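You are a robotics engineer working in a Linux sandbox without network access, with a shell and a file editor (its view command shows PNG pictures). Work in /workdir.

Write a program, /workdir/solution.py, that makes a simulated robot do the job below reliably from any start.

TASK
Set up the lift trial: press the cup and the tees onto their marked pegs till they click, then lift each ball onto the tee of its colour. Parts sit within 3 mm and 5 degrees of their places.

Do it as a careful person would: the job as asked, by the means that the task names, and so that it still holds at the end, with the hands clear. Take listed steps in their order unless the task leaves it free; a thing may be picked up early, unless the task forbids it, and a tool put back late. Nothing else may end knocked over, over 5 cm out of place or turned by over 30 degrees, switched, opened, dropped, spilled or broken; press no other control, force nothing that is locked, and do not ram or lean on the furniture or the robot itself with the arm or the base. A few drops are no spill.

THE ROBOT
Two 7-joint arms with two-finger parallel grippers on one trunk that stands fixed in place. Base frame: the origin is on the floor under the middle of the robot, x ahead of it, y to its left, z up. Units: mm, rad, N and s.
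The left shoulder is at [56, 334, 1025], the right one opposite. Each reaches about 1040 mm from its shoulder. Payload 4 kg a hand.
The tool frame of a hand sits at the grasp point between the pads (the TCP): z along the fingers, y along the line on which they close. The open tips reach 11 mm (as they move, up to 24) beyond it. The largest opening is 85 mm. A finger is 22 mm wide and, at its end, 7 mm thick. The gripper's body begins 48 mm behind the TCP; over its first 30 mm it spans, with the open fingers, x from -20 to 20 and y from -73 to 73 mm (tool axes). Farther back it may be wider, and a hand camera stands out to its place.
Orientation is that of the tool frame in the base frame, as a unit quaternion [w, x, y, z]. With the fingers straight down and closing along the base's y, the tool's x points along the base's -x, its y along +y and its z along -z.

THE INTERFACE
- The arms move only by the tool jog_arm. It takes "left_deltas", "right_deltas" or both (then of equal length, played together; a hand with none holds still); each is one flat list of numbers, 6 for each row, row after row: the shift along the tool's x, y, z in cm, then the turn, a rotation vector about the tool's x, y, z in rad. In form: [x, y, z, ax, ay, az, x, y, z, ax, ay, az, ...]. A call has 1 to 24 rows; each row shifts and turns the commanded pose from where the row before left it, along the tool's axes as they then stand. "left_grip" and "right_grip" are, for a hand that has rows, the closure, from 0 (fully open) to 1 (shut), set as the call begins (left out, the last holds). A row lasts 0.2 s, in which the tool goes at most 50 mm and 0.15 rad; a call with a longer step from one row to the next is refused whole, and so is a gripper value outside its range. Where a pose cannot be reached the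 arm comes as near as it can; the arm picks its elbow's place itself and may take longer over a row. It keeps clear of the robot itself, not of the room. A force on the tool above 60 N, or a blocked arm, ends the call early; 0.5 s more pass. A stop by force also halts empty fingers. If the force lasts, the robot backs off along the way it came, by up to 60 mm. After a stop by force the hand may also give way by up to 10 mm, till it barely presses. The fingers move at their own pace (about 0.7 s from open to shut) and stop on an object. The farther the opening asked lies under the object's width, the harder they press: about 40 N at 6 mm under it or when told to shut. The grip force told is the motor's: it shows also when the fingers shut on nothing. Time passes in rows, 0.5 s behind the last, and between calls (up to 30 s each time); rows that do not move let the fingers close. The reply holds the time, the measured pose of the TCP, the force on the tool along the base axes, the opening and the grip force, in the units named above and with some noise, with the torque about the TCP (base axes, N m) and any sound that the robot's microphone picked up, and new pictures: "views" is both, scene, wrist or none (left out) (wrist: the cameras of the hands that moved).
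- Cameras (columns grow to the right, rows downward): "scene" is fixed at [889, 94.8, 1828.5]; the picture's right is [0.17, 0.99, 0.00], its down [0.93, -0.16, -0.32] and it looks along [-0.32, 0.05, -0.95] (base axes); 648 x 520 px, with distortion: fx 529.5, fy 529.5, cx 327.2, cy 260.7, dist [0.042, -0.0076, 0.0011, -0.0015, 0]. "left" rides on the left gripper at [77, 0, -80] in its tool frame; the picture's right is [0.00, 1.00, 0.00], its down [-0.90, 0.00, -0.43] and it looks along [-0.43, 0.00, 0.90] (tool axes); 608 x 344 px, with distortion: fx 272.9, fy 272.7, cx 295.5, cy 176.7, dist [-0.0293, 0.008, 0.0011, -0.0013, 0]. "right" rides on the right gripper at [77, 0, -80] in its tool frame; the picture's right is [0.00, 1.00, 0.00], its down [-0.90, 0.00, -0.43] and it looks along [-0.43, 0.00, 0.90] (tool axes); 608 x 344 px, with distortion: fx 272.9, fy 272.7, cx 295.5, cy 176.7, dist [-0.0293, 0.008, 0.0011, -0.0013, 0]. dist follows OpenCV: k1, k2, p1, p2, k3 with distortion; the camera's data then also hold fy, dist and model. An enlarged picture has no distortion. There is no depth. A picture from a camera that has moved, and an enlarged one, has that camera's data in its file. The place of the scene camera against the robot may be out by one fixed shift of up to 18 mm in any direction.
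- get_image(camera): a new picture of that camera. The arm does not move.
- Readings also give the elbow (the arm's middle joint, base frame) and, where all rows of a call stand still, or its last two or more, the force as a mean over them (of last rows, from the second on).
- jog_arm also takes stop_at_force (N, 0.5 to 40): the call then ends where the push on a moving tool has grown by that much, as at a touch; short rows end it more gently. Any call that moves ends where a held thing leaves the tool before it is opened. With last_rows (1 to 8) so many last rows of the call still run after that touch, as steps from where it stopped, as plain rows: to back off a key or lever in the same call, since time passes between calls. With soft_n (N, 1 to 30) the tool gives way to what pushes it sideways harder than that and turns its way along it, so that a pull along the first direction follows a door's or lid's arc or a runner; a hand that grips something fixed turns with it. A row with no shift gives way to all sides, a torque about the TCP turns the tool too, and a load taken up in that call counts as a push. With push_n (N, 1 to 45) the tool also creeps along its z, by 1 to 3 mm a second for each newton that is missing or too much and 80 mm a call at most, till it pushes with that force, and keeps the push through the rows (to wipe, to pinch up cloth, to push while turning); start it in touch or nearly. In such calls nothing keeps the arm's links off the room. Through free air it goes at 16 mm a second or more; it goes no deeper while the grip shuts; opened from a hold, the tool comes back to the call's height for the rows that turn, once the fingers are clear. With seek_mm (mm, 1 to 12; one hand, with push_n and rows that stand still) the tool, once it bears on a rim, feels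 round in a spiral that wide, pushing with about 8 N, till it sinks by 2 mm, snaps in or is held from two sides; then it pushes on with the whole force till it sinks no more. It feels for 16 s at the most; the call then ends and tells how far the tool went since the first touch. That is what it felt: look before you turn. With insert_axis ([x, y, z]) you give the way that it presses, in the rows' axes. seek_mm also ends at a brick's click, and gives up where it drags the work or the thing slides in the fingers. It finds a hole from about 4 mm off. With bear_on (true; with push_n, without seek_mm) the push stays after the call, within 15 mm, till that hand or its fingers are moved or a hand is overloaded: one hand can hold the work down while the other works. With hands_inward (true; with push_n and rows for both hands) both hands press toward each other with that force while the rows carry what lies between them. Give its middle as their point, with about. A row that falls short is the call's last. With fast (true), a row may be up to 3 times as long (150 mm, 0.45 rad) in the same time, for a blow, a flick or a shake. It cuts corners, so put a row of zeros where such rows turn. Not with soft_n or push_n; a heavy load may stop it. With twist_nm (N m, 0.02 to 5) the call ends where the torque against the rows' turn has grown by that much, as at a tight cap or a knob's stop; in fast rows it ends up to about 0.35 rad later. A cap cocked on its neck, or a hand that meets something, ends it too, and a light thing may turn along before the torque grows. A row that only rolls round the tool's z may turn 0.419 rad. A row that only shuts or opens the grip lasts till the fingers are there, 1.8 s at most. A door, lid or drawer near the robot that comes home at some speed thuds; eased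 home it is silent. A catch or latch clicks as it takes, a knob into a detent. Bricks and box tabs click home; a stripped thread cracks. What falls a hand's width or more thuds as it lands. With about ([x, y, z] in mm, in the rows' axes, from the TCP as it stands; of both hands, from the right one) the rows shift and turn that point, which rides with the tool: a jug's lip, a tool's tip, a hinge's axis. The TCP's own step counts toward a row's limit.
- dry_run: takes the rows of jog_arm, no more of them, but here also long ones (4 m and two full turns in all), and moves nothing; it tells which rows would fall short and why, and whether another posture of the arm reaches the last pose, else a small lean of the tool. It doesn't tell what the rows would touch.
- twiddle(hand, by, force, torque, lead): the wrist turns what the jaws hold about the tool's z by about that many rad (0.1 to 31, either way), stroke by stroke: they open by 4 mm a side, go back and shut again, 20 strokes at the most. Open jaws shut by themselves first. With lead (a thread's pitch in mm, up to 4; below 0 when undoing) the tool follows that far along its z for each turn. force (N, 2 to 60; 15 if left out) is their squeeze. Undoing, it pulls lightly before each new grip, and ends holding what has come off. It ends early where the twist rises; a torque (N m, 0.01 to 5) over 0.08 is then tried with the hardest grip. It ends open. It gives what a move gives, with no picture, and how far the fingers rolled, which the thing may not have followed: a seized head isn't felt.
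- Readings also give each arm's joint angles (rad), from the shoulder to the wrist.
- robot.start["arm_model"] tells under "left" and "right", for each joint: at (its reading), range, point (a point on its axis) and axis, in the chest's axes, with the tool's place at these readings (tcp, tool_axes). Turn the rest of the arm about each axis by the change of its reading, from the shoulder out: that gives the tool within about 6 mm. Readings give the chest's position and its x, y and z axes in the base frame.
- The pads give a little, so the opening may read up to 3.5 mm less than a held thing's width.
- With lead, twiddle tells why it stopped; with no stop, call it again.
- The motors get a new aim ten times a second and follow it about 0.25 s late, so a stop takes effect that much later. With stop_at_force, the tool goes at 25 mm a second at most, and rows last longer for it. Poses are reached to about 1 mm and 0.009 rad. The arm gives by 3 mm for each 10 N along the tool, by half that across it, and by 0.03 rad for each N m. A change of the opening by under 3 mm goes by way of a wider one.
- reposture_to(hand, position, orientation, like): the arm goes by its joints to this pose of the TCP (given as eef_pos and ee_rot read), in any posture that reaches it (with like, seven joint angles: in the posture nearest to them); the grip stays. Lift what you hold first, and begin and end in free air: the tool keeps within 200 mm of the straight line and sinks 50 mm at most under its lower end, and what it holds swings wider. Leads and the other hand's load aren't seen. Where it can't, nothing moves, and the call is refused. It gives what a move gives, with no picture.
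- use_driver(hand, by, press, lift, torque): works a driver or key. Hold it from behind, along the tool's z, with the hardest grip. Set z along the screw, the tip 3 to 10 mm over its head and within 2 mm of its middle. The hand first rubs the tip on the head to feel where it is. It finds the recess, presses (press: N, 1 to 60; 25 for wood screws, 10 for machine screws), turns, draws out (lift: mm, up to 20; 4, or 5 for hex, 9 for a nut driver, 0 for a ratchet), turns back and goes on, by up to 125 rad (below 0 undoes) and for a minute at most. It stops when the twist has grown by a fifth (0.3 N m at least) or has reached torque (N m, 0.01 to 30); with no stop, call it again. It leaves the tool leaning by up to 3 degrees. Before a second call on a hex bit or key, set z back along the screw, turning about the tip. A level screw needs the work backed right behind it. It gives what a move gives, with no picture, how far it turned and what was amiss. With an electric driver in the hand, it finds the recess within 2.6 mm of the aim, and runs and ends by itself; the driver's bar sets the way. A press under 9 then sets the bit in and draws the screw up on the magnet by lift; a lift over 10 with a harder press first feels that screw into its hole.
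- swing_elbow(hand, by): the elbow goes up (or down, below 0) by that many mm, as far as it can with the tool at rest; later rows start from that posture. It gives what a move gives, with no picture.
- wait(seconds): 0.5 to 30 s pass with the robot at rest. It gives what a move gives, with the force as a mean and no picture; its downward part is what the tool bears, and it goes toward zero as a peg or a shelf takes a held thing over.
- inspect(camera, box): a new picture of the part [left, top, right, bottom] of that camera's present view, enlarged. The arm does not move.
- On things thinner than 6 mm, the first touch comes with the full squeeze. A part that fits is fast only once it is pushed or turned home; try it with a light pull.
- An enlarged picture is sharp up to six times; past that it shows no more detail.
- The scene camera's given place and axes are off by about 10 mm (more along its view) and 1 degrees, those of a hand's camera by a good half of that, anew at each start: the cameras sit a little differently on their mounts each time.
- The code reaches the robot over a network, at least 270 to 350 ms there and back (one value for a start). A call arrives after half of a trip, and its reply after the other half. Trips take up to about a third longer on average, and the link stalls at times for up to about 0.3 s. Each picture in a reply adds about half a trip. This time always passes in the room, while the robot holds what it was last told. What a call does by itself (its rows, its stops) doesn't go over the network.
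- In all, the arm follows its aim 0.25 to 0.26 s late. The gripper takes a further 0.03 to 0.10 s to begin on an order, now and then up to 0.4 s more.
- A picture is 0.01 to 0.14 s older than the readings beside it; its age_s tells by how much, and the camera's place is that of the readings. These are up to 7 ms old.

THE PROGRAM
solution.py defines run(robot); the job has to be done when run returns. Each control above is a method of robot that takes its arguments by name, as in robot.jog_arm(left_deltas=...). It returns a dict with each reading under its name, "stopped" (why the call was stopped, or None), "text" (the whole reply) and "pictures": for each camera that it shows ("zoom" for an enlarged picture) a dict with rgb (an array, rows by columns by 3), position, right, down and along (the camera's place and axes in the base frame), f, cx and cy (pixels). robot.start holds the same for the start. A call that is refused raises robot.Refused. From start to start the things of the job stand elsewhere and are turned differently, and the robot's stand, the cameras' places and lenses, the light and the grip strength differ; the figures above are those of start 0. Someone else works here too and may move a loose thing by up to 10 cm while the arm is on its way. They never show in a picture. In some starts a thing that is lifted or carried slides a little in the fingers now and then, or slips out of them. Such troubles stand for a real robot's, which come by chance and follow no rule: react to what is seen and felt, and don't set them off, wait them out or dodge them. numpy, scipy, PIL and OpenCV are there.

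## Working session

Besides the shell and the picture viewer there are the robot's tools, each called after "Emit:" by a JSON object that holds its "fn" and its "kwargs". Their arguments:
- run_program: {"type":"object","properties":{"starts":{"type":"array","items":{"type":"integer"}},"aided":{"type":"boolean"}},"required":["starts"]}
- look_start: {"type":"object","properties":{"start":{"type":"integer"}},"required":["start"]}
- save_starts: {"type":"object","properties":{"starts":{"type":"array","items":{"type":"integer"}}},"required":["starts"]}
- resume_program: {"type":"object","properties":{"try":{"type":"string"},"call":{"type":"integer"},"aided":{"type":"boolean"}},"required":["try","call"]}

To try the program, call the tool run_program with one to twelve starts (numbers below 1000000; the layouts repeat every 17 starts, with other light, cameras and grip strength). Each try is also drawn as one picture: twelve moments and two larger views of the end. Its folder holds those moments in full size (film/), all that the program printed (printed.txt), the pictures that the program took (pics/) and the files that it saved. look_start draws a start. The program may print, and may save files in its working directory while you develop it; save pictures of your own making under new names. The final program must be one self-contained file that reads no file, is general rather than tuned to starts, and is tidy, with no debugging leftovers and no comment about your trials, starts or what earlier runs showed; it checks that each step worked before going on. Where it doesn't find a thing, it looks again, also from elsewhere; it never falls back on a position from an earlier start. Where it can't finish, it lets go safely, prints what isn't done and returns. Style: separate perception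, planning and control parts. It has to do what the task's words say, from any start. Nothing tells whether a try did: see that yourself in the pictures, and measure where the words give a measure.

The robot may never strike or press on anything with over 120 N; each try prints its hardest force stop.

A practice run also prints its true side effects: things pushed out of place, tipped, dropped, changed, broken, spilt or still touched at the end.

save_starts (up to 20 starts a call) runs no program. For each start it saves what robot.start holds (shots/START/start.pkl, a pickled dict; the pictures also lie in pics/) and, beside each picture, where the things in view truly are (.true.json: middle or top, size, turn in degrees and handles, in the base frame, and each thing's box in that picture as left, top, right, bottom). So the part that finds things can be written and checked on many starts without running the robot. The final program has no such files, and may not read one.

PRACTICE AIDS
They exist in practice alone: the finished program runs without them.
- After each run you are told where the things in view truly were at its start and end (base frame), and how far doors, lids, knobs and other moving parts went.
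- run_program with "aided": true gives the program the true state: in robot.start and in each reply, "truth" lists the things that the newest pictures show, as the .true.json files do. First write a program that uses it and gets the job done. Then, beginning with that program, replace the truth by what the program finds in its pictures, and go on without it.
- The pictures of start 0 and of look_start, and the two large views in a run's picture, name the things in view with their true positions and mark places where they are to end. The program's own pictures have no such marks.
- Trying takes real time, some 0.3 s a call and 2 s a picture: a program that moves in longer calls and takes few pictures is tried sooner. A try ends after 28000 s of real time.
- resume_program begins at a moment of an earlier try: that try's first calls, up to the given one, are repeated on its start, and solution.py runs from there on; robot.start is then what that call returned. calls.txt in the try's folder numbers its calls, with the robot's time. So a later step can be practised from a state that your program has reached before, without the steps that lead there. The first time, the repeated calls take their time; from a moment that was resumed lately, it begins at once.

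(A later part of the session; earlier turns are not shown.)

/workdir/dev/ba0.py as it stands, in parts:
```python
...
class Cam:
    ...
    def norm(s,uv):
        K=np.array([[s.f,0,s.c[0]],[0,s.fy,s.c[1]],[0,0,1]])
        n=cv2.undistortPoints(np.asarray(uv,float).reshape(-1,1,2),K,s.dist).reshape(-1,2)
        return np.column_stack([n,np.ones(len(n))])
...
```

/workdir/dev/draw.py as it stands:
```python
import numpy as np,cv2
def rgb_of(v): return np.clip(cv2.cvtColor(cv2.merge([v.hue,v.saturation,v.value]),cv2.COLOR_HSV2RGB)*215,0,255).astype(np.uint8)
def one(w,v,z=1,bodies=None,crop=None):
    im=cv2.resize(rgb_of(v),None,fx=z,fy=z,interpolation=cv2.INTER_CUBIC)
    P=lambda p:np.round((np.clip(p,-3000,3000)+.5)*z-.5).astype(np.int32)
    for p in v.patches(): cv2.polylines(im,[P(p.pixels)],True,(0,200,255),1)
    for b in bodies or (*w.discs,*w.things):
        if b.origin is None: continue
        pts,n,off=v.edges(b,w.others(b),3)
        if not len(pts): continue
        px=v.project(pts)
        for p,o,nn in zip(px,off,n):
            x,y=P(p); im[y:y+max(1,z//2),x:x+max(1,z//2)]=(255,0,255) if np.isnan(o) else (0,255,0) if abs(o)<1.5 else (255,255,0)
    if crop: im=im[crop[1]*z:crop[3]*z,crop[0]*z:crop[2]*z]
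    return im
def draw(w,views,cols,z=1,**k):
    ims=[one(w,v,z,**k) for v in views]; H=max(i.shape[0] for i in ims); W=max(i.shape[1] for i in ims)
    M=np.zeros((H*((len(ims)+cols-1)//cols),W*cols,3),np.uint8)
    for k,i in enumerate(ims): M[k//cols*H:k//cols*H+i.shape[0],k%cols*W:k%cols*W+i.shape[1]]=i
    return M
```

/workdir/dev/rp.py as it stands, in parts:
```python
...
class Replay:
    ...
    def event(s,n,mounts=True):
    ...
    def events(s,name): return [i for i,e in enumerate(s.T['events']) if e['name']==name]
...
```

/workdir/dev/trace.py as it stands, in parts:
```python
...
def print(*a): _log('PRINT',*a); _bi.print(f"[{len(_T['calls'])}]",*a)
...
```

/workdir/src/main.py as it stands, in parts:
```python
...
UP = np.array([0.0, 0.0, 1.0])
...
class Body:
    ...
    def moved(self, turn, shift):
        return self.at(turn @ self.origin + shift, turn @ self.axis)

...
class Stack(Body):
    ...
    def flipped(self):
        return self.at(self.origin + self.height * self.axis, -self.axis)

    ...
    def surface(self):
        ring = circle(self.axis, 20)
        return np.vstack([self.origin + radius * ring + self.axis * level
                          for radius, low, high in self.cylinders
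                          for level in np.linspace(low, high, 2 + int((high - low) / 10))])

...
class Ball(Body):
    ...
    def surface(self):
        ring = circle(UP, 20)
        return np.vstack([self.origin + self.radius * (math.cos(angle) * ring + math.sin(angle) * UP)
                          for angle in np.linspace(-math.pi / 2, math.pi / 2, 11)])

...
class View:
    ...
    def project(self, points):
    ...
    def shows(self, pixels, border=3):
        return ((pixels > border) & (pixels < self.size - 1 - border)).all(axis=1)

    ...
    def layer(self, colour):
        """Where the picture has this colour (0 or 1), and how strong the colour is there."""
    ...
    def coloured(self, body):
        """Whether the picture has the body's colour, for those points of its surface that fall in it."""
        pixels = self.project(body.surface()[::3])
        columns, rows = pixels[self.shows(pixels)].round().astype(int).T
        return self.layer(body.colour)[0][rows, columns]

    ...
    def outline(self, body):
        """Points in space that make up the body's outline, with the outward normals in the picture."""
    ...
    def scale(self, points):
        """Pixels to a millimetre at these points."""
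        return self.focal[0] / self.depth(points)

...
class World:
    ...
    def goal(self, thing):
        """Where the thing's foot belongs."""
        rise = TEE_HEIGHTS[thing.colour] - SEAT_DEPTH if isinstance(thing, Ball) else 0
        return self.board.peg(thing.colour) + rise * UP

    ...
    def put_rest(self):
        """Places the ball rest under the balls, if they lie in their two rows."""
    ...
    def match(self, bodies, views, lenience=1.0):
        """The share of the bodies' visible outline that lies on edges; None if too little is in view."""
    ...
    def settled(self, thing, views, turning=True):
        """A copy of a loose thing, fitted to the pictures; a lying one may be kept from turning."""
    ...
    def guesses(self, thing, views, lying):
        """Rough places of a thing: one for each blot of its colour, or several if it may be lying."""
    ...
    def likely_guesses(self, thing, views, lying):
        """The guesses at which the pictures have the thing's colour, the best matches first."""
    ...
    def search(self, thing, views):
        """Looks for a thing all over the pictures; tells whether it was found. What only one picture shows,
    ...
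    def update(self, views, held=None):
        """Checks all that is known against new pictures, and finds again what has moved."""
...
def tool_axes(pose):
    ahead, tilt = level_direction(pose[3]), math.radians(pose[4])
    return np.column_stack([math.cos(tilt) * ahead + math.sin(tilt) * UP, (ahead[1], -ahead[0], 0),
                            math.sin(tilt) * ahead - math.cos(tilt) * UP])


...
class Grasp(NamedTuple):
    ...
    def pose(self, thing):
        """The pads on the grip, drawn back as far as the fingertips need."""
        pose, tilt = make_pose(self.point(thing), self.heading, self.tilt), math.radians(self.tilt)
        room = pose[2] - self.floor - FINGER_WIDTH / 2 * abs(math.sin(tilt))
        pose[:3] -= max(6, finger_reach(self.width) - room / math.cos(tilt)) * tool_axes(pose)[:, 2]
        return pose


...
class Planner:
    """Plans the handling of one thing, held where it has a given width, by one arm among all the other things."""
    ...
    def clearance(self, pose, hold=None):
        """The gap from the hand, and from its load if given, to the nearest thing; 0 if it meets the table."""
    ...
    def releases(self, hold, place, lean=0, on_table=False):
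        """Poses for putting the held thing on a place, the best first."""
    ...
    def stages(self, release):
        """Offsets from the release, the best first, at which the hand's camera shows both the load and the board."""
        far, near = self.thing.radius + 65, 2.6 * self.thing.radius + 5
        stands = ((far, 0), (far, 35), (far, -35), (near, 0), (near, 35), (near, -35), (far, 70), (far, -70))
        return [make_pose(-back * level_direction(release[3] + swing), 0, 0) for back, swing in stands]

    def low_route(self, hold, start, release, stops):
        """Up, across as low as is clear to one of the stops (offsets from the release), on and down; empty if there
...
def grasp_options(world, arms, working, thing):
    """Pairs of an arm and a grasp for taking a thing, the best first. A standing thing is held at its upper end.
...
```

```bash
cd /workdir && cat > /tmp/t3.py <<'EOF'
from rp import *
class A:
    def __init__(s,side,sh): s.side=side; s.shoulder=np.array(sh,float)
arms=[A('right',(56,-334,1025)),A('left',(56,334,1025))]
for d in sorted(glob.glob('/workdir/runs/016_*')):
    R=Replay(d); print(d[-8:])
    working=None
    for n in R.events('refine'):
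        if not R.T['events'][n]['args'][2]: continue
        w,a,k=R.event(n); thing=a[0]
        w.put_rest() if not any(b.placed for b in w.balls) else None
        t0=time.process_time()
        opts=grasp_options(w,arms,working,thing); t1=time.process_time()
        arm,g=opts[0]; working=arm; pose=g.pose(thing)
        pl=Planner(w,arm.shoulder,thing,g.width)
        hold=thing.moved(tool_axes(pose).T,-tool_axes(pose).T@pose[:3])
        rel=pl.releases(hold,w.goal(thing))
        route=pl.low_route(hold,pose,rel[0],pl.stages(rel[0])) if rel else []
        t2=time.process_time()
        print(f"   {thing.name:12s} {arm.side:5s} n={len(opts)} h={g.heading:5.0f} t={g.tilt} back={(thing.origin+g.level*thing.axis-pose[:3])@tool_axes(pose)[:,2]:.1f} clear={pl.clearance(pose):.1f} rel={len(rel)} rise={route[0][2]-pose[2] if route else -1:.0f} len={len(route)} cpu {t1-t0:.1f} {t2-t1:.1f}")
EOF
dev/py /tmp/t3.py
```

```text
start124
   cup          right n=8 h=    9 t=30 back=6.0 clear=12.0 rel=15 rise=70 len=8 cpu 1.5 0.3
   red tee      right n=8 h=   30 t=30 back=10.7 clear=12.0 rel=5 rise=70 len=12 cpu 1.4 0.5
   yellow tee   right n=8 h=   33 t=30 back=6.0 clear=12.0 rel=9 rise=40 len=5 cpu 1.6 0.1
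   green tee    right n=8 h=   18 t=30 back=6.0 clear=12.0 rel=11 rise=40 len=12 cpu 1.4 0.1
   blue tee     right n=8 h=  -24 t=30 back=6.0 clear=12.0 rel=13 rise=25 len=15 cpu 1.2 0.2
   purple tee   right n=4 h=   -1 t=30 back=6.0 clear=12.0 rel=13 rise=25 len=17 cpu 0.8 0.1
   red ball     left  n=4 h=  -38 t=30 back=8.6 clear=5.2 rel=15 rise=40 len=10 cpu 1.1 0.7
   yellow ball  left  n=5 h=  -52 t=30 back=8.6 clear=11.4 rel=14 rise=25 len=12 cpu 1.4 0.2
   green ball   left  n=4 h=   27 t=30 back=8.6 clear=12.0 rel=11 rise=25 len=20 cpu 1.1 0.3
   blue ball    left  n=4 h=    3 t=30 back=8.6 clear=12.0 rel=10 rise=25 len=20 cpu 1.0 0.2
   purple ball  left  n=4 h=   -2 t=30 back=8.6 clear=12.0 rel=9 rise=25 len=24 cpu 0.5 0.1
start125
   cup          right n=8 h=   11 t=30 back=6.0 clear=12.0 rel=9 rise=40 len=10 cpu 1.2 0.4
   red tee      right n=8 h=   35 t=30 back=10.7 clear=12.0 rel=7 rise=40 len=9 cpu 1.8 0.1
   yellow tee   right n=8 h=   38 t=30 back=6.0 clear=12.0 rel=9 rise=40 len=9 cpu 1.3 0.1
   green tee    right n=8 h=   19 t=30 back=6.0 clear=12.0 rel=11 rise=40 len=11 cpu 1.2 0.1
   blue tee     right n=8 h=  -11 t=30 back=6.0 clear=12.0 rel=13 rise=40 len=14 cpu 1.4 0.1
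   purple tee   right n=7 h=    2 t=30 back=6.0 clear=12.0 rel=13 rise=25 len=15 cpu 1.1 0.1
   red ball     left  n=4 h=  -41 t=30 back=8.6 clear=5.8 rel=16 rise=40 len=8 cpu 1.0 0.5
   yellow ball  left  n=7 h=  -56 t=30 back=8.6 clear=11.0 rel=13 rise=25 len=11 cpu 1.3 0.2
   green ball   left  n=4 h=   24 t=30 back=8.6 clear=12.0 rel=11 rise=25 len=19 cpu 0.8 0.2
   blue ball    left  n=8 h=   -1 t=30 back=8.6 clear=12.0 rel=10 rise=25 len=19 cpu 1.2 0.2
   purple ball  left  n=6 h=   -6 t=30 back=8.6 clear=12.0 rel=7 rise=25 len=23 cpu 0.8 0.1
start126
   cup          right n=8 h=   15 t=30 back=6.0 clear=12.0 rel=10 rise=55 len=12 cpu 1.8 0.6
   red tee      right n=8 h=  -64 t=30 back=10.7 clear=12.0 rel=7 rise=40 len=17 cpu 1.7 0.1
   yellow tee   right n=8 h=   34 t=30 back=6.0 clear=12.0 rel=9 rise=40 len=9 cpu 1.3 0.1
   green tee    right n=8 h=   22 t=30 back=6.0 clear=12.0 rel=11 rise=40 len=9 cpu 1.4 0.1
   blue tee     right n=8 h=  -11 t=30 back=6.0 clear=12.0 rel=13 rise=25 len=13 cpu 1.1 0.1
   purple tee   right n=8 h=    1 t=30 back=6.0 clear=12.0 rel=15 rise=25 len=14 cpu 1.1 0.2
   red ball     left  n=4 h=  -52 t=30 back=8.6 clear=4.1 rel=13 rise=40 len=9 cpu 1.0 0.2
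   yellow ball  left  n=8 h=  -66 t=30 back=8.6 clear=11.4 rel=14 rise=25 len=12 cpu 1.2 0.2
   green ball   left  n=4 h=   13 t=30 back=8.6 clear=12.0 rel=11 rise=25 len=19 cpu 0.8 0.2
   blue ball    left  n=8 h=    0 t=30 back=8.6 clear=12.0 rel=9 rise=25 len=21 cpu 1.8 0.2
   purple ball  left  n=8 h=   -8 t=30 back=8.6 clear=12.0 rel=9 rise=25 len=20 cpu 1.8 0.2
start127
   cup          right n=8 h=   16 t=30 back=6.0 clear=12.0 rel=10 rise=85 len=9 cpu 1.3 0.4
   red tee      right n=8 h=   52 t=30 back=10.7 clear=12.0 rel=5 rise=40 len=9 cpu 1.2 0.0
   yellow tee   right n=8 h=   38 t=30 back=6.0 clear=12.0 rel=9 rise=40 len=8 cpu 1.1 0.1
   green tee    right n=8 h=   21 t=30 back=6.0 clear=12.0 rel=11 rise=25 len=11 cpu 1.1 0.1
   blue tee     right n=8 h=   10 t=30 back=6.0 clear=12.0 rel=13 rise=25 len=15 cpu 1.0 0.1
   purple tee   right n=4 h=    1 t=30 back=6.0 clear=12.0 rel=15 rise=25 len=17 cpu 0.6 0.2
   red ball     left  n=4 h=   27 t=30 back=8.6 clear=5.4 rel=15 rise=40 len=13 cpu 1.4 0.2
   yellow ball  left  n=8 h=  -93 t=30 back=8.6 clear=12.0 rel=14 rise=25 len=13 cpu 1.7 0.3
   green ball   left  n=4 h=    2 t=30 back=8.6 clear=12.0 rel=11 rise=25 len=17 cpu 1.0 0.2
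   blue ball    left  n=8 h=    3 t=30 back=8.6 clear=12.0 rel=9 rise=25 len=20 cpu 1.4 0.2
   purple ball  left  n=8 h=   -8 t=30 back=8.6 clear=12.0 rel=9 rise=25 len=18 cpu 1.3 0.1
start128
   cup          right n=5 h=   17 t=30 back=6.0 clear=12.0 rel=10 rise=100 len=8 cpu 1.0 0.9
   red tee      right n=8 h=    0 t=30 back=10.7 clear=12.0 rel=7 rise=40 len=11 cpu 1.9 0.2
   yellow tee   right n=8 h=   35 t=30 back=6.0 clear=12.0 rel=9 rise=40 len=7 cpu 1.4 0.1
   green tee    right n=8 h=    3 t=30 back=6.0 clear=11.8 rel=11 rise=40 len=9 cpu 1.5 0.1
   blue tee     right n=8 h=    7 t=30 back=6.0 clear=12.0 rel=13 rise=40 len=16 cpu 1.0 0.1
   purple tee   right n=8 h=   14 t=30 back=6.0 clear=12.0 rel=15 rise=40 len=9 cpu 1.1 0.1
   red ball     left  n=4 h=  -43 t=30 back=8.6 clear=5.0 rel=16 rise=40 len=9 cpu 1.1 0.2
   yellow ball  left  n=8 h=  -58 t=30 back=8.6 clear=12.0 rel=13 rise=25 len=10 cpu 1.3 0.2
   green ball   left  n=4 h=   22 t=30 back=8.6 clear=12.0 rel=11 rise=25 len=18 cpu 0.8 0.2
   blue ball    left  n=8 h=   -2 t=30 back=8.6 clear=12.0 rel=10 rise=25 len=19 cpu 1.4 0.1
   purple ball  left  n=7 h=   -8 t=30 back=8.6 clear=12.0 rel=7 rise=25 len=21 cpu 1.3 0.1
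start129
   cup          right n=6 h=   18 t=30 back=6.0 clear=12.0 rel=12 rise=85 len=8 cpu 1.4 0.8
   red tee      left  n=7 h= -112 t=30 back=10.7 clear=12.0 rel=17 rise=25 len=17 cpu 1.3 0.3
   red tee      left  n=8 h=  -14 t=15 back=9.3 clear=7.4 rel=19 rise=25 len=13 cpu 1.3 0.3
   red tee      left  n=8 h=  -14 t=15 back=9.3 clear=7.4 rel=19 rise=25 len=13 cpu 1.3 0.3
   yellow tee   left  n=8 h=  -23 t=30 back=6.0 clear=12.0 rel=15 rise=40 len=7 cpu 1.2 0.1
   green tee    left  n=8 h=  -36 t=30 back=6.0 clear=12.0 rel=15 rise=40 len=12 cpu 1.4 0.1
   blue tee     right n=8 h=   16 t=30 back=6.0 clear=12.0 rel=13 rise=40 len=11 cpu 1.1 0.1
   purple tee   right n=4 h=    2 t=30 back=6.0 clear=12.0 rel=15 rise=25 len=16 cpu 0.5 0.1
   red ball     left  n=4 h=   29 t=30 back=8.6 clear=5.6 rel=15 rise=25 len=13 cpu 1.0 0.3
   yellow ball  left  n=7 h=   89 t=30 back=8.6 clear=11.5 rel=14 rise=40 len=21 cpu 1.2 0.6
   green ball   left  n=4 h=    3 t=30 back=8.6 clear=12.0 rel=11 rise=25 len=19 cpu 0.8 0.2
   blue ball    left  n=4 h=    4 t=30 back=8.6 clear=12.0 rel=10 rise=25 len=21 cpu 0.8 0.1
   purple ball  left  n=8 h=   -6 t=30 back=8.6 clear=12.0 rel=9 rise=25 len=20 cpu 1.4 0.2
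start130
   cup          right n=8 h=   10 t=30 back=6.0 clear=12.0 rel=17 rise=40 len=7 cpu 1.0 0.1
   red tee      right n=8 h=   35 t=30 back=10.7 clear=12.0 rel=7 rise=40 len=9 cpu 1.4 0.1
   yellow tee   right n=8 h=   39 t=30 back=6.0 clear=12.0 rel=9 rise=40 len=9 cpu 1.3 0.1
   green tee    right n=8 h=   23 t=30 back=6.0 clear=12.0 rel=11 rise=40 len=9 cpu 1.3 0.1
   blue tee     right n=7 h=    5 t=30 back=6.0 clear=12.0 rel=13 rise=40 len=17 cpu 0.9 0.1
   purple tee   right n=7 h=   -1 t=30 back=6.0 clear=12.0 rel=15 rise=40 len=16 cpu 0.9 0.1
   red ball     left  n=4 h=   29 t=30 back=8.6 clear=6.9 rel=15 rise=25 len=13 cpu 1.0 0.3
   yellow ball  left  n=7 h=   90 t=30 back=8.6 clear=12.0 rel=14 rise=40 len=21 cpu 1.3 0.7
   green ball   left  n=4 h=    4 t=30 back=8.6 clear=12.0 rel=11 rise=25 len=19 cpu 1.0 0.2
   blue ball    left  n=4 h=    5 t=30 back=8.6 clear=12.0 rel=10 rise=25 len=22 cpu 0.8 0.2
   purple ball  left  n=8 h=   -5 t=30 back=8.6 clear=12.0 rel=9 rise=25 len=21 cpu 1.3 0.1
start131
   cup          right n=8 h=   11 t=30 back=6.0 clear=12.0 rel=17 rise=40 len=8 cpu 1.2 0.1
   red tee      right n=8 h=   33 t=30 back=10.7 clear=12.0 rel=7 rise=40 len=8 cpu 1.4 0.1
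   yellow tee   right n=8 h=   39 t=30 back=6.0 clear=12.0 rel=9 rise=40 len=8 cpu 1.5 0.1
   green tee    right n=8 h=  -29 t=30 back=6.0 clear=12.0 rel=11 rise=70 len=12 cpu 1.5 0.1
   blue tee     right n=7 h=    6 t=30 back=6.0 clear=12.0 rel=13 rise=25 len=12 cpu 0.9 0.3
   purple tee   right n=8 h=   -1 t=30 back=6.0 clear=12.0 rel=13 rise=40 len=14 cpu 1.0 0.2
   cup          left  n=16 h= -183 t=-40 back=6.0 clear=12.0 rel=2 rise=130 len=31 cpu 0.8 0.2
   red ball     left  n=4 h=   58 t=30 back=8.6 clear=5.0 rel=16 rise=25 len=17 cpu 1.0 0.3
   yellow ball  left  n=8 h=  -85 t=30 back=8.6 clear=11.2 rel=15 rise=25 len=12 cpu 1.4 0.2
   green ball   left  n=4 h=    3 t=30 back=8.6 clear=12.0 rel=14 rise=25 len=18 cpu 1.0 0.3
   blue ball    left  n=8 h=    1 t=30 back=8.6 clear=12.0 rel=10 rise=25 len=20 cpu 1.7 0.2
   purple ball  left  n=8 h=   -8 t=30 back=8.6 clear=12.0 rel=9 rise=25 len=19 cpu 1.8 0.2
start132
   cup          right n=8 h=   17 t=30 back=6.0 clear=12.0 rel=12 rise=55 len=7 cpu 1.6 0.3
   red tee      right n=8 h=  -31 t=30 back=10.7 clear=12.0 rel=7 rise=40 len=13 cpu 1.5 0.1
   yellow tee   right n=8 h=   30 t=30 back=6.0 clear=12.0 rel=9 rise=25 len=11 cpu 1.3 0.1
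   yellow tee   right n=8 h=   30 t=30 back=6.0 clear=12.0 rel=9 rise=40 len=11 cpu 1.5 0.1
   green tee    right n=8 h=   24 t=30 back=6.0 clear=12.0 rel=11 rise=40 len=9 cpu 1.3 0.1
   blue tee     right n=7 h=    7 t=30 back=6.0 clear=12.0 rel=13 rise=40 len=16 cpu 1.1 0.1
   purple tee   right n=8 h=    6 t=30 back=6.0 clear=12.0 rel=13 rise=25 len=12 cpu 1.0 0.2
   red ball     left  n=4 h=  -62 t=30 back=8.6 clear=5.4 rel=16 rise=40 len=11 cpu 1.1 0.2
   yellow ball  left  n=8 h=  -75 t=30 back=8.6 clear=12.0 rel=13 rise=25 len=11 cpu 1.4 0.2
   green ball   left  n=4 h=    3 t=30 back=8.6 clear=12.0 rel=12 rise=25 len=19 cpu 0.8 0.2
   blue ball    left  n=7 h=    0 t=30 back=8.6 clear=12.0 rel=10 rise=25 len=20 cpu 1.4 0.2
   purple ball  left  n=6 h=   -7 t=30 back=8.6 clear=12.0 rel=7 rise=25 len=22 cpu 1.3 0.2
start133
   cup          right n=8 h=  -10 t=45 back=6.0 clear=12.0 rel=12 rise=85 len=12 cpu 1.6 0.7
   red tee      right n=8 h=   36 t=30 back=10.7 clear=12.0 rel=7 rise=25 len=5 cpu 1.8 0.1
   red tee      right n=8 h=   36 t=30 back=10.7 clear=12.0 rel=7 rise=25 len=5 cpu 1.6 0.1
   yellow tee   right n=8 h=   36 t=30 back=6.0 clear=12.0 rel=9 rise=40 len=9 cpu 1.7 0.1
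   green tee    right n=8 h=    6 t=30 back=6.0 clear=12.0 rel=11 rise=40 len=8 cpu 1.7 0.1
   blue tee     right n=8 h=   19 t=30 back=6.0 clear=12.0 rel=13 rise=40 len=9 cpu 1.1 0.1
   purple tee   right n=8 h=    2 t=30 back=6.0 clear=12.0 rel=15 rise=25 len=14 cpu 1.1 0.2
   red ball     left  n=4 h=  -40 t=30 back=8.6 clear=6.2 rel=15 rise=40 len=9 cpu 1.0 0.6
   yellow ball  left  n=8 h=  -54 t=30 back=8.6 clear=11.9 rel=14 rise=25 len=11 cpu 1.5 0.2
   green ball   left  n=4 h=   25 t=30 back=8.6 clear=12.0 rel=11 rise=25 len=19 cpu 1.1 0.2
   blue ball    left  n=8 h=    1 t=30 back=8.6 clear=12.0 rel=10 rise=25 len=20 cpu 1.6 0.2
   purple ball  left  n=7 h=   -4 t=30 back=8.6 clear=12.0 rel=7 rise=25 len=23 cpu 1.3 0.2
start134
   cup          right n=8 h=    7 t=30 back=6.0 clear=12.0 rel=8 rise=40 len=12 cpu 1.4 0.2
   red tee      right n=8 h=   46 t=30 back=10.7 clear=12.0 rel=9 rise=40 len=13 cpu 2.1 0.5
   yellow tee   right n=8 h=   38 t=30 back=6.0 clear=12.0 rel=11 rise=40 len=9 cpu 1.9 0.1
   green tee    right n=8 h=   34 t=30 back=6.0 clear=12.0 rel=13 rise=40 len=9 cpu 1.5 0.1
   blue tee     right n=8 h=    8 t=30 back=6.0 clear=12.0 rel=13 rise=25 len=15 cpu 1.0 0.1
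   purple tee   right n=4 h=    1 t=30 back=6.0 clear=12.0 rel=15 rise=25 len=16 cpu 0.5 0.2
   red ball     left  n=4 h=  -54 t=30 back=8.6 clear=4.7 rel=16 rise=40 len=8 cpu 0.8 0.3
   yellow ball  left  n=8 h=  -68 t=30 back=8.6 clear=11.8 rel=13 rise=25 len=12 cpu 1.4 0.2
   green ball   left  n=4 h=   10 t=30 back=8.6 clear=12.0 rel=12 rise=25 len=18 cpu 0.8 0.2
   blue ball    left  n=8 h=   -2 t=30 back=8.6 clear=12.0 rel=10 rise=25 len=20 cpu 1.4 0.1
   purple ball  left  n=4 h=  -29 t=30 back=8.6 clear=12.0 rel=7 rise=25 len=23 cpu 0.6 0.1
start135
   cup          right n=8 h=   14 t=30 back=6.0 clear=12.0 rel=17 rise=40 len=10 cpu 0.9 0.1
   red tee      right n=4 h=  130 t=30 back=10.7 clear=12.0 rel=7 rise=40 len=16 cpu 0.8 0.5
   yellow tee   right n=8 h=  -43 t=30 back=6.0 clear=12.0 rel=9 rise=40 len=14 cpu 1.2 0.1
   green tee    right n=8 h=   33 t=30 back=6.0 clear=12.0 rel=11 rise=40 len=10 cpu 1.1 0.1
   blue tee     right n=8 h=   27 t=30 back=6.0 clear=12.0 rel=13 rise=40 len=14 cpu 1.2 0.1
   purple tee   right n=8 h=    0 t=30 back=6.0 clear=12.0 rel=13 rise=40 len=15 cpu 0.9 0.1
   red ball     left  n=4 h=   29 t=30 back=8.6 clear=6.2 rel=16 rise=25 len=13 cpu 0.9 0.2
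   yellow ball  left  n=7 h=  100 t=30 back=8.6 clear=11.3 rel=13 rise=55 len=22 cpu 1.2 1.1
   green ball   left  n=4 h=    4 t=30 back=8.6 clear=12.0 rel=11 rise=25 len=19 cpu 0.8 0.1
   blue ball    left  n=7 h=    5 t=30 back=8.6 clear=12.0 rel=10 rise=40 len=22 cpu 1.0 0.7
   purple ball  left  n=8 h=   -6 t=30 back=8.6 clear=12.0 rel=7 rise=25 len=21 cpu 0.9 0.1
```

```bash
cd /workdir && cat > /tmp/t4.py <<'EOF'
from rp import *
import sys
for run in ['016_start127','016_start128','016_start129','016_start132','016_start133','016_start124']:
    R=Replay(run)
    n=R.events('update')[0]
    w,a,k=R.event(n); views=a[0]
    for b in w.things:
        if b.name!='cup': w.search(b,views)
    cup=w.parts[0]
    t0=time.process_time()
    gs=w.likely_guesses(cup,views,False)
    print(run,len(gs),'true',R.e['truth']['cup']['centre'],round(time.process_time()-t0,1))
    for g in gs[:4]:
        t=w.settled(g,views)
        f=w.settled(t.flipped(),views)
        print('   ',np.round(g.middle),np.round(t.middle,1),round(w.match([t],views) or 0,2),[round(w.match([t],[v]) or 0,2) for v in views],'flip',round(w.match([f],views) or 0,2))
EOF
dev/py /tmp/t4.py
```

```text
016_start127 49 true [613.0, -176.0, 763.0] 1.9
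    [ 613. -181.  763.] [ 612.4 -176.1  763.2] 0.8 [np.float64(0.93), 0, np.float64(0.74), np.float64(0.78), np.float64(0.53), 0, np.float64(0.46), np.float64(0.88), np.float64(0.98)] flip 0.65
    [ 607. -182.  763.] [ 612.4 -176.1  763.2] 0.8 [np.float64(0.93), 0, np.float64(0.74), np.float64(0.78), np.float64(0.53), 0, np.float64(0.46), np.float64(0.88), np.float64(0.98)] flip 0.65
    [ 825. -232.  763.] [ 822.5 -232.   763.2] 0.29 [0, np.float64(0.25), np.float64(0.18), np.float64(0.62), np.float64(0.27), 0, np.float64(0.13), np.float64(0.32), np.float64(0.41)] flip 0.33
    [ 900. -169.  763.] [ 904.  -178.9  763.2] 0.31 [0, np.float64(0.36), np.float64(0.31), np.float64(0.29), np.float64(0.35), 0, np.float64(0.22), np.float64(0.29), np.float64(0.36)] flip 0.31
016_start128 45 true [622.0, -262.0, 763.0] 1.8
    [ 839. -155.  764.] [ 837.9 -158.1  763.9] 0.27 [0, np.float64(0.23), np.float64(0.2), np.float64(0.3), np.float64(0.27), np.float64(0.28), np.float64(0.3), np.float64(0.3), np.float64(0.32)] flip 0.31
    [ 820. -243.  764.] [ 820.5 -246.8  763.9] 0.28 [0, np.float64(0.33), np.float64(0.16), np.float64(0.4), np.float64(0.3), 0, np.float64(0.18), np.float64(0.32), np.float64(0.26)] flip 0.31
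    [821. -82. 764.] [821.9 -82.6 763.9] 0.26 [np.float64(0.31), np.float64(0.29), np.float64(0.19), np.float64(0.21), np.float64(0.24), np.float64(0.25), np.float64(0.32), np.float64(0.32), np.float64(0.23)] flip 0.28
    [ 824. -248.  764.] [ 820.8 -246.8  763.9] 0.28 [0, np.float64(0.34), np.float64(0.17), np.float64(0.43), np.float64(0.3), 0, np.float64(0.17), np.float64(0.32), np.float64(0.27)] flip 0.31
016_start129 49 true [632.0, -253.0, 763.0] 2.5
    [ 631. -261.  763.] [ 632.8 -253.7  763.4] 0.78 [np.float64(0.97), 0, np.float64(0.68), np.float64(0.77), np.float64(0.68), 0, np.float64(0.81), np.float64(0.74), np.float64(0.79)] flip 0.7
    [ 640. -253.  763.] [ 632.8 -253.7  763.4] 0.78 [np.float64(0.97), 0, np.float64(0.68), np.float64(0.77), np.float64(0.68), 0, np.float64(0.81), np.float64(0.74), np.float64(0.79)] flip 0.7
    [ 896. -162.  763.] [ 897.4 -159.8  763.4] 0.3 [0, np.float64(0.29), np.float64(0.26), np.float64(0.29), np.float64(0.34), 0, np.float64(0.23), np.float64(0.33), np.float64(0.33)] flip 0.36
    [ 626. -264.  763.] [ 632.8 -253.7  763.4] 0.78 [np.float64(0.97), 0, np.float64(0.68), np.float64(0.77), np.float64(0.68), 0, np.float64(0.81), np.float64(0.74), np.float64(0.79)] flip 0.7
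016_start132 59 true [630.0, -157.0, 763.0] 2.9
    [ 633. -159.  763.] [ 629.9 -156.1  763.2] 0.77 [np.float64(0.87), 0, np.float64(0.77), np.float64(0.82), np.float64(0.83), 0, np.float64(0.48), np.float64(0.83), np.float64(0.66)] flip 0.59
    [ 625. -153.  763.] [ 629.9 -156.1  763.2] 0.77 [np.float64(0.87), 0, np.float64(0.77), np.float64(0.82), np.float64(0.83), 0, np.float64(0.48), np.float64(0.83), np.float64(0.66)] flip 0.59
    [ 629. -145.  763.] [ 629.9 -156.1  763.2] 0.77 [np.float64(0.87), 0, np.float64(0.77), np.float64(0.82), np.float64(0.83), 0, np.float64(0.48), np.float64(0.83), np.float64(0.66)] flip 0.59
    [ 824. -235.  763.] [ 822.4 -234.2  763.3] 0.28 [0, np.float64(0.31), np.float64(0.17), np.float64(0.54), np.float64(0.33), 0, np.float64(0.19), np.float64(0.27), np.float64(0.25)] flip 0.31
016_start133 53 true [605.0, -233.0, 763.0] 2.6
    [ 605. -234.  763.] [ 605.1 -232.5  763. ] 0.8 [np.float64(0.91), 0, np.float64(0.75), np.float64(0.76), 0, 0, 0, np.float64(0.78), np.float64(0.78)] flip 0.61
    [ 604. -240.  763.] [ 605.1 -232.5  763. ] 0.8 [np.float64(0.91), 0, np.float64(0.75), np.float64(0.76), 0, 0, 0, np.float64(0.78), np.float64(0.78)] flip 0.61
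    [ 599. -240.  763.] [ 605.1 -232.5  763. ] 0.8 [np.float64(0.91), 0, np.float64(0.75), np.float64(0.76), 0, 0, 0, np.float64(0.78), np.float64(0.78)] flip 0.61
    [955. 635. 763.] [955.5 647.8 763. ] 0.54 [0, 0, 0, 0, 0, 0, 0, 0, np.float64(0.54)] flip 0.63
016_start124 51 true [644.0, -245.0, 763.0] 2.2
    [ 644. -242.  763.] [ 643.4 -244.7  763.5] 0.87 [np.float64(0.96), 0, np.float64(0.74), np.float64(0.91), 0, 0, np.float64(0.96), np.float64(0.89), np.float64(0.76)] flip 0.73
    [ 642. -250.  763.] [ 643.4 -244.7  763.5] 0.87 [np.float64(0.96), 0, np.float64(0.74), np.float64(0.91), 0, 0, np.float64(0.96), np.float64(0.89), np.float64(0.76)] flip 0.73
    [ 510. -557.  763.] [ 513.2 -567.6  763.5] 0.61 [0, 0, 0, 0, 0, 0, 0, 0, np.float64(0.61)] flip 0.63
    [ 644. -254.  763.] [ 643.4 -244.7  763.5] 0.87 [np.float64(0.96), 0, np.float64(0.74), np.float64(0.91), 0, 0, np.float64(0.96), np.float64(0.89), np.float64(0.76)] flip 0.73
```

```bash
cd /workdir && grep -n "ev[0-9]* \(update\|calibrate\)" runs/016_start128/trace.txt | head -4 | cut -c1-330; diff <(sed -n '/def guesses/,/def update/p' /tmp/main_before2.py) <(sed -n '/def guesses/,/def update/p' src/main.py); cat dev/draw.py; cat > /tmp/t5.py <<'EOF'
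from rp import *
R=Replay('016_start128')
n=R.events('update')[0]
w,a,k=R.event(n); views=a[0]
for b in w.things:
    if b.name!='cup': w.search(b,views)
cup=w.parts[0]
true=np.array(R.e['truth']['cup']['centre'])
for g in w.guesses(cup,views,False):
    if norm(g.middle-true)<60:
        t=w.settled(g,views)
        print(np.round(g.middle),[round(float(h.mean()),2) for h in (v.coloured(g) for v in views) if len(h)],w.match([g],views,4),np.round(t.middle,1),w.match([t],views))
cup.origin=true-33*UP
draw(w,views,3,1)
EOF
dev/py /tmp/t5.py; ls -t v | head -3
```

```text
21:[ 34 t= 70.8] ev5 update None 47.9s red ball:[0.3, -0.2, 0.7] yellow ball:[-0.5, 0.0, 1.1] green ball:[0.3, 0.3, -0.2] blue ball:[-0.9, 0.1, 1.0] purple ball:[-0.4, 0.3, 0.6] red tee:[-0.1, 0.1, 0.4] yellow tee:[-0.0, 0.2, 0.9] green tee:[0.1, 0.5, 0.4] blue tee:[0.9, 0.2, 0.9] purple tee:[0.3, -0.0, 0.4] | board 0.97 | 0.91 
23:[ 34 t= 70.8] ev0 calibrate True 59.2s board:[3.5, 0.1, 1.1] axis [0.01, -1.0, 0.0] true tilt 0 table 730.8 match 0.96 1.00 scene [-15.1, -5.5, 10.1][0.0049, -0.0034, 0.0124] left [-2.1, -3.9, 6.4][0.003, 0.0055, 0.0099] right [-1.2, 0.9, -1.4][-0.01, -0.0052, 0.0071]
25:[ 35 t= 70.8] ev7 update None 1.5s  | board 1.00 | 0.92 0.94 0.92 0.91 0.94 ? 0.98 0.91 0.96 0.98 0.97
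28:[ 42 t=109.7] ev8 update None 6.7s cup:[0.4, 1.1, 0.8] | board 0.95 | 0.92 0.94 0.93 0.90 0.94 0.79 0.95 0.88 0.94 0.90 0.92
15,17c15,37
<                     for turn in range(0, 360, 45 if thing.height < 3 * thing.radius else 180):
<                         axis = level_direction(long_way + turn)
<                         yield thing.at(middle - axis * thing.height / 2, axis)
---
>                     squat = thing.height < 3 * thing.radius
>                     for turn, slope in itertools.product(range(0, 360, 45 if squat else 180), (0, 0.7)[:1 + squat]):
>                         axis = unit(level_direction(long_way + turn) + slope * UP)
>                         yield thing.at(middle + 8 * slope * UP - axis * thing.height / 2, axis)
> 
>     def likely_guesses(self, thing, views, lying):
>         """The guesses at which the pictures have the thing's colour, the best matches first."""
>         guesses = []
>         for guess in [*([] if lying else [self.at_goal(thing)]), *self.guesses(thing, views, lying)]:
>             if not any(norm(guess.middle - other.middle) < 5 and guess.axis @ other.axis > 0.99 for other in guesses):
>                 shares = [hits.mean() for hits in (view.coloured(guess) for view in views) if len(hits)]
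>                 if shares and np.percentile(shares, 70) > 0.35:
>                     guesses.append(guess)
>         guesses.sort(key=lambda guess: -(self.match([guess], views, 4) or 0))
>         return [thing] * (not thing.lost and thing.on_end != lying) + guesses
> 
>     def right_way_round(self, thing, views):
>         """A fitted thing as it is, or with its ends swapped if that suits the pictures clearly better."""
>         if isinstance(thing, Ball):
>             return thing
>         twin = self.settled(thing.flipped(), views)
>         gain = (self.match([twin], views) or 0) - (self.match([thing], views) or 0)
>         return twin if gain > CLEARLY_BETTER else thing
20a41,43
>         def share(twin):
>             return self.match([twin], views) or 0
> 
23,35c46,49
<             guesses = []
<             for guess in [*([] if lying else [self.at_goal(thing)]), *self.guesses(thing, views, lying)]:
<                 repeated = any(norm(guess.middle - other.middle) < 5 and guess.axis @ other.axis > 0.99
<                                for other in guesses)
<                 shares = [hits.mean() for hits in (view.coloured(guess) for view in views) if len(hits)]
<                 if not repeated and shares and np.percentile(shares, 70) > 0.35:
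<                     guesses.append(guess)
<             guesses.sort(key=lambda guess: -(self.match([guess], views, 4) or 0))
<             if not thing.lost and thing.upright != lying:
<                 guesses.insert(0, thing)
<             for guess in guesses[:8 if lying else 4]:
<                 twin = self.settled(guess, views)
<                 best = max(best, (self.match([twin], views) or 0, twin), key=lambda pair: pair[0])
---
>             guesses = self.likely_guesses(thing, views, lying)[:10 if lying else 4]
>             if guesses:
>                 twin = self.right_way_round(max((self.settled(guess, views) for guess in guesses), key=share), views)
>                 best = max(best, (share(twin), twin), key=lambda pair: pair[0])
41,42c55,56
<         """Looks for a thing all over the pictures; tells whether it was found. What only the scene camera
<         shows, far from the thing's last place, is kept as a hint."""
---
>         """Looks for a thing all over the pictures; tells whether it was found. What only one picture shows,
>         far from the thing's last place, is kept as a hint."""
46,47c60,61
<         close_up = self.match([twin], [view for view in views if view.camera.on_hand])
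<         if close_up is None and (thing.lost or norm(twin.middle - thing.middle) > 130):
---
>         witnesses = sum((self.match([twin], [view]) or 0) > FAIR_MATCH for view in views)
>         if witnesses < 2 and (thing.lost or norm(twin.middle - thing.middle) > 130):
import numpy as np,cv2
def rgb_of(v): return np.clip(cv2.cvtColor(cv2.merge([v.hue,v.saturation,v.value]),cv2.COLOR_HSV2RGB)*215,0,255).astype(np.uint8)
def one(w,v,z=1,bodies=None,crop=None):
    im=cv2.resize(rgb_of(v),None,fx=z,fy=z,interpolation=cv2.INTER_CUBIC)
    P=lambda p:np.round((np.clip(p,-3000,3000)+.5)*z-.5).astype(np.int32)
    for p in v.patches(): cv2.polylines(im,[P(p.pixels)],True,(0,200,255),1)
    for b in bodies or (*w.discs,*w.things):
        if b.origin is None: continue
        pts,n,off=v.edges(b,w.others(b),3)
        if not len(pts): continue
        px=v.project(pts)
        for p,o,nn in zip(px,off,n):
            x,y=P(p); im[y:y+max(1,z//2),x:x+max(1,z//2)]=(255,0,255) if np.isnan(o) else (0,255,0) if abs(o)<1.5 else (255,255,0)
    if crop: im=im[crop[1]*z:crop[3]*z,crop[0]*z:crop[2]*z]
    return im
def draw(w,views,cols,z=1,**k):
    ims=[one(w,v,z,**k) for v in views]; H=max(i.shape[0] for i in ims); W=max(i.shape[1] for i in ims)
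    M=np.zeros((H*((len(ims)+cols-1)//cols),W*cols,3),np.uint8)
    for k,i in enumerate(ims): M[k//cols*H:k//cols*H+i.shape[0],k%cols*W:k%cols*W+i.shape[1]]=i
    return M
[ 632. -253.  764.] [0.48, 0.48, 0.76, 0.79, 0.78, 0.58, 0.57] 0.5443565803815585 [ 622.5 -261.4  763.9] 0.7760605571503736
[ 614. -266.  764.] [0.61, 0.57, 0.84, 0.85, 0.91, 0.75, 0.75] 0.615425431964456 [ 622.5 -261.4  763.9] 0.7759093709992576
[ 617. -269.  764.] [0.71, 0.52, 0.9, 0.83, 0.89, 0.82, 0.76] 0.7261573452079896 [ 622.5 -261.4  763.9] 0.7758990356423345
[ 635. -241.  764.] [0.33, 0.4, 0.6, 0.78, 0.72, 0.44, 0.45] 0.30512972665116855 [ 622.5 -261.4  763.9] 0.7760094116394782
[ 618. -268.  764.] [0.73, 0.55, 0.87, 0.82, 0.9, 0.82, 0.81] 0.7469019863890438 [ 622.5 -261.4  763.9] 0.7759012344991304
a.png
o.png
m1.png
```

```bash
cd /workdir && cat > /tmp/t6.py <<'EOF'
from rp import *
def hits(v,colour,pixels):
    c,r=pixels[v.shows(pixels)].round().astype(int).T
    return v.layer(colour)[0][r,c]
def contrast(v,body,off):
    ins=hits(v,body.colour,v.project(body.surface()[::3]))
    if not len(ins): return None
    p,n=v.outline(body)
    if not len(p): return None
    out=hits(v,body.colour,v.project(p)+n*off*v.scale(p)[:,None])
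    if not len(out): return None
    return ins.mean()-out.mean()
for d in sorted(glob.glob('/workdir/runs/01[567]_*')):
    R=Replay(d)
    n=R.events('update')[0]
    w,a,k=R.event(n); views=a[0]
    for b in w.things:
        if b.name!='cup':
            t=R.e['truth'].get(b.name)
            if t: b.origin=np.array(t['centre'])-(0 if isinstance(b,Ball) else b.height/2)*UP
    cup=w.parts[0]; true=np.array(R.e['truth']['cup']['centre'])
    t0=time.process_time()
    gs=w.likely_guesses(cup,views,False); t1=time.process_time()
    good=[norm(g.middle-true)<16 for g in gs]
    out=[good.index(True) if any(good) else None]
    for off in (8,14):
        sc=[]
        for g in gs:
            s=[x for x in (contrast(v,g,off) for v in views) if x is not None]
            sc.append((np.sum(s)/(len(s)+1),np.percentile(s,70)) if s else (0,0))
        sc=np.array(sc)
        for j in (0,1):
            o=np.argsort(-sc[:,j]); gg=[good[i] for i in o]
            out.append((gg.index(True),round(float(sc[o[gg.index(True)],j]),2),round(float(max(sc[i,j] for i in o if norm(gs[i].middle-true)>40)),2)))
    print(d[-8:],len(gs),out,round(t1-t0,1),round((time.process_time()-t1)/2,1))
EOF
dev/py /tmp/t6.py
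```

```text
start120 53 [0, (0, 0.54, 0.25), (0, 0.8, 0.4), (0, 0.56, 0.33), (0, 0.84, 0.44)] 3.6 0.9
start121 49 [1, (0, 0.53, 0.26), (0, 0.75, 0.53), (0, 0.65, 0.3), (0, 0.88, 0.57)] 2.8 0.8
start122 49 [0, (0, 0.63, 0.21), (0, 0.75, 0.28), (0, 0.7, 0.24), (0, 0.9, 0.36)] 2.9 0.7
start123 48 [0, (0, 0.52, 0.23), (0, 0.79, 0.33), (0, 0.53, 0.31), (0, 0.82, 0.42)] 2.4 0.5
start124 51 [0, (0, 0.57, 0.23), (0, 0.9, 0.36), (0, 0.66, 0.27), (0, 0.92, 0.43)] 2.0 0.5
start125 49 [0, (0, 0.5, 0.22), (0, 0.71, 0.31), (0, 0.56, 0.24), (0, 0.82, 0.34)] 2.6 0.6
start126 56 [0, (0, 0.54, 0.24), (0, 0.75, 0.44), (0, 0.63, 0.29), (0, 0.83, 0.5)] 3.0 0.7
start127 49 [0, (0, 0.52, 0.21), (0, 0.75, 0.32), (0, 0.56, 0.26), (0, 0.8, 0.4)] 2.5 0.7
start128 45 [9, (0, 0.35, 0.22), (0, 0.51, 0.3), (0, 0.52, 0.3), (0, 0.69, 0.43)] 2.1 0.7
start129 49 [0, (0, 0.51, 0.24), (0, 0.7, 0.33), (0, 0.58, 0.28), (0, 0.75, 0.4)] 2.9 0.6
start130 50 [0, (0, 0.57, 0.25), (0, 0.76, 0.31), (0, 0.64, 0.26), (0, 0.8, 0.4)] 2.7 0.9
start131 52 [0, (0, 0.57, 0.23), (0, 0.79, 0.33), (0, 0.69, 0.3), (0, 0.89, 0.43)] 2.4 0.6
start132 59 [0, (0, 0.59, 0.25), (0, 0.78, 0.34), (0, 0.63, 0.24), (0, 0.79, 0.32)] 2.7 0.7
start133 53 [0, (0, 0.54, 0.24), (0, 0.75, 0.32), (0, 0.58, 0.27), (0, 0.8, 0.4)] 2.7 0.8
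start134 47 [0, (0, 0.58, 0.25), (0, 0.76, 0.32), (0, 0.64, 0.24), (0, 0.88, 0.35)] 3.1 0.8
start135 48 [0, (0, 0.56, 0.23), (0, 0.8, 0.31), (0, 0.61, 0.25), (0, 0.86, 0.34)] 2.5 0.8
start136 50 [0, (0, 0.55, 0.25), (0, 0.75, 0.37), (0, 0.58, 0.29), (0, 0.83, 0.4)] 2.3 0.8
start137 45 [0, (0, 0.59, 0.25), (0, 0.74, 0.33), (0, 0.6, 0.25), (0, 0.81, 0.41)] 2.6 0.7
start138 45 [0, (0, 0.61, 0.24), (0, 0.81, 0.39), (0, 0.62, 0.27), (0, 0.88, 0.39)] 2.3 0.7
start139 54 [0, (0, 0.62, 0.19), (0, 0.89, 0.38), (0, 0.61, 0.26), (0, 0.89, 0.43)] 2.5 0.8
start140 50 [0, (0, 0.47, 0.22), (0, 0.73, 0.31), (0, 0.51, 0.28), (0, 0.74, 0.49)] 2.6 0.6
start141 52 [0, (0, 0.53, 0.25), (0, 0.84, 0.38), (0, 0.57, 0.27), (0, 0.84, 0.42)] 2.7 0.8
start142 58 [0, (0, 0.62, 0.24), (0, 0.82, 0.44), (0, 0.69, 0.28), (0, 0.9, 0.54)] 2.9 0.8
start143 49 [0, (0, 0.58, 0.22), (0, 0.75, 0.32), (0, 0.62, 0.27), (0, 0.82, 0.41)] 2.5 0.8
```

```bash
cd /workdir && cat > /tmp/t7.py <<'EOF'
from rp import *
import cProfile,pstats
R=Replay('016_start124')
n=R.events('update')[0]
w,a,k=R.event(n)
cProfile.run('w.update(*a)','/tmp/prof')
pstats.Stats('/tmp/prof').sort_stats('cumtime').print_stats(28)
EOF
dev/py /tmp/t7.py | cut -c1-150 | tail -36
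```

```text
         4109415 function calls (4107825 primitive calls) in 17.282 seconds

   Ordered by: cumulative time
   List reduced from 290 to 28 due to restriction <28>

   ncalls  tottime  percall  cumtime  percall filename:lineno(function)
        1    0.000    0.000   17.282   17.282 {built-in method builtins.exec}
        1    0.000    0.000   17.281   17.281 <string>:1(<module>)
        1    0.000    0.000   17.281   17.281 /workdir/src/main.py:792(update)
       11    0.000    0.000   16.624    1.511 /workdir/src/main.py:778(search)
       11    0.000    0.000   16.380    1.489 /workdir/src/main.py:763(best_place)
     3816    0.408    0.000   14.249    0.004 /workdir/src/main.py:454(edges)
2981/1391    0.004    0.000    8.800    0.006 {built-in method builtins.max}
       47    0.002    0.000    8.773    0.187 /workdir/src/main.py:646(settled)
       47    0.138    0.003    8.757    0.186 /workdir/src/main.py:623(fit)
       52    0.000    0.000    7.379    0.142 /workdir/src/main.py:772(<genexpr>)
     3816    0.217    0.000    7.323    0.002 /workdir/src/main.py:425(outline)
      273    0.054    0.000    6.840    0.025 /workdir/src/main.py:614(match)
       11    0.007    0.001    5.512    0.501 /workdir/src/main.py:744(likely_guesses)
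    71808    0.325    0.000    4.905    0.000 /workdir/src/main.py:373(patches)
       11    0.000    0.000    3.850    0.350 {method 'sort' of 'list' objects}
      109    0.001    0.000    3.850    0.035 /workdir/src/main.py:752(<lambda>)
    19413    1.742    0.000    3.015    0.000 /workdir/src/main.py:354(project)
     6644    0.411    0.000    2.755    0.000 /workdir/src/main.py:295(__init__)
     5428    0.334    0.000    1.960    0.000 /workdir/src/main.py:286(profiles)
       11    0.000    0.000    1.834    0.167 /workdir/src/main.py:755(right_way_round)
     5624    0.339    0.000    1.681    0.000 /workdir/src/main.py:440(hides)
       52    0.001    0.000    1.655    0.032 /workdir/src/main.py:765(share)
     2714    0.305    0.000    1.583    0.001 /workdir/src/main.py:474(to_steepest)
     4686    0.181    0.000    1.420    0.000 /workdir/src/main.py:36(circle)
    13570    1.305    0.000    1.305    0.000 {built-in method scipy.ndimage._nd_image.geometric_transform}
     5705    0.373    0.000    1.112    0.000 /workdir/src/main.py:313(rim)
```

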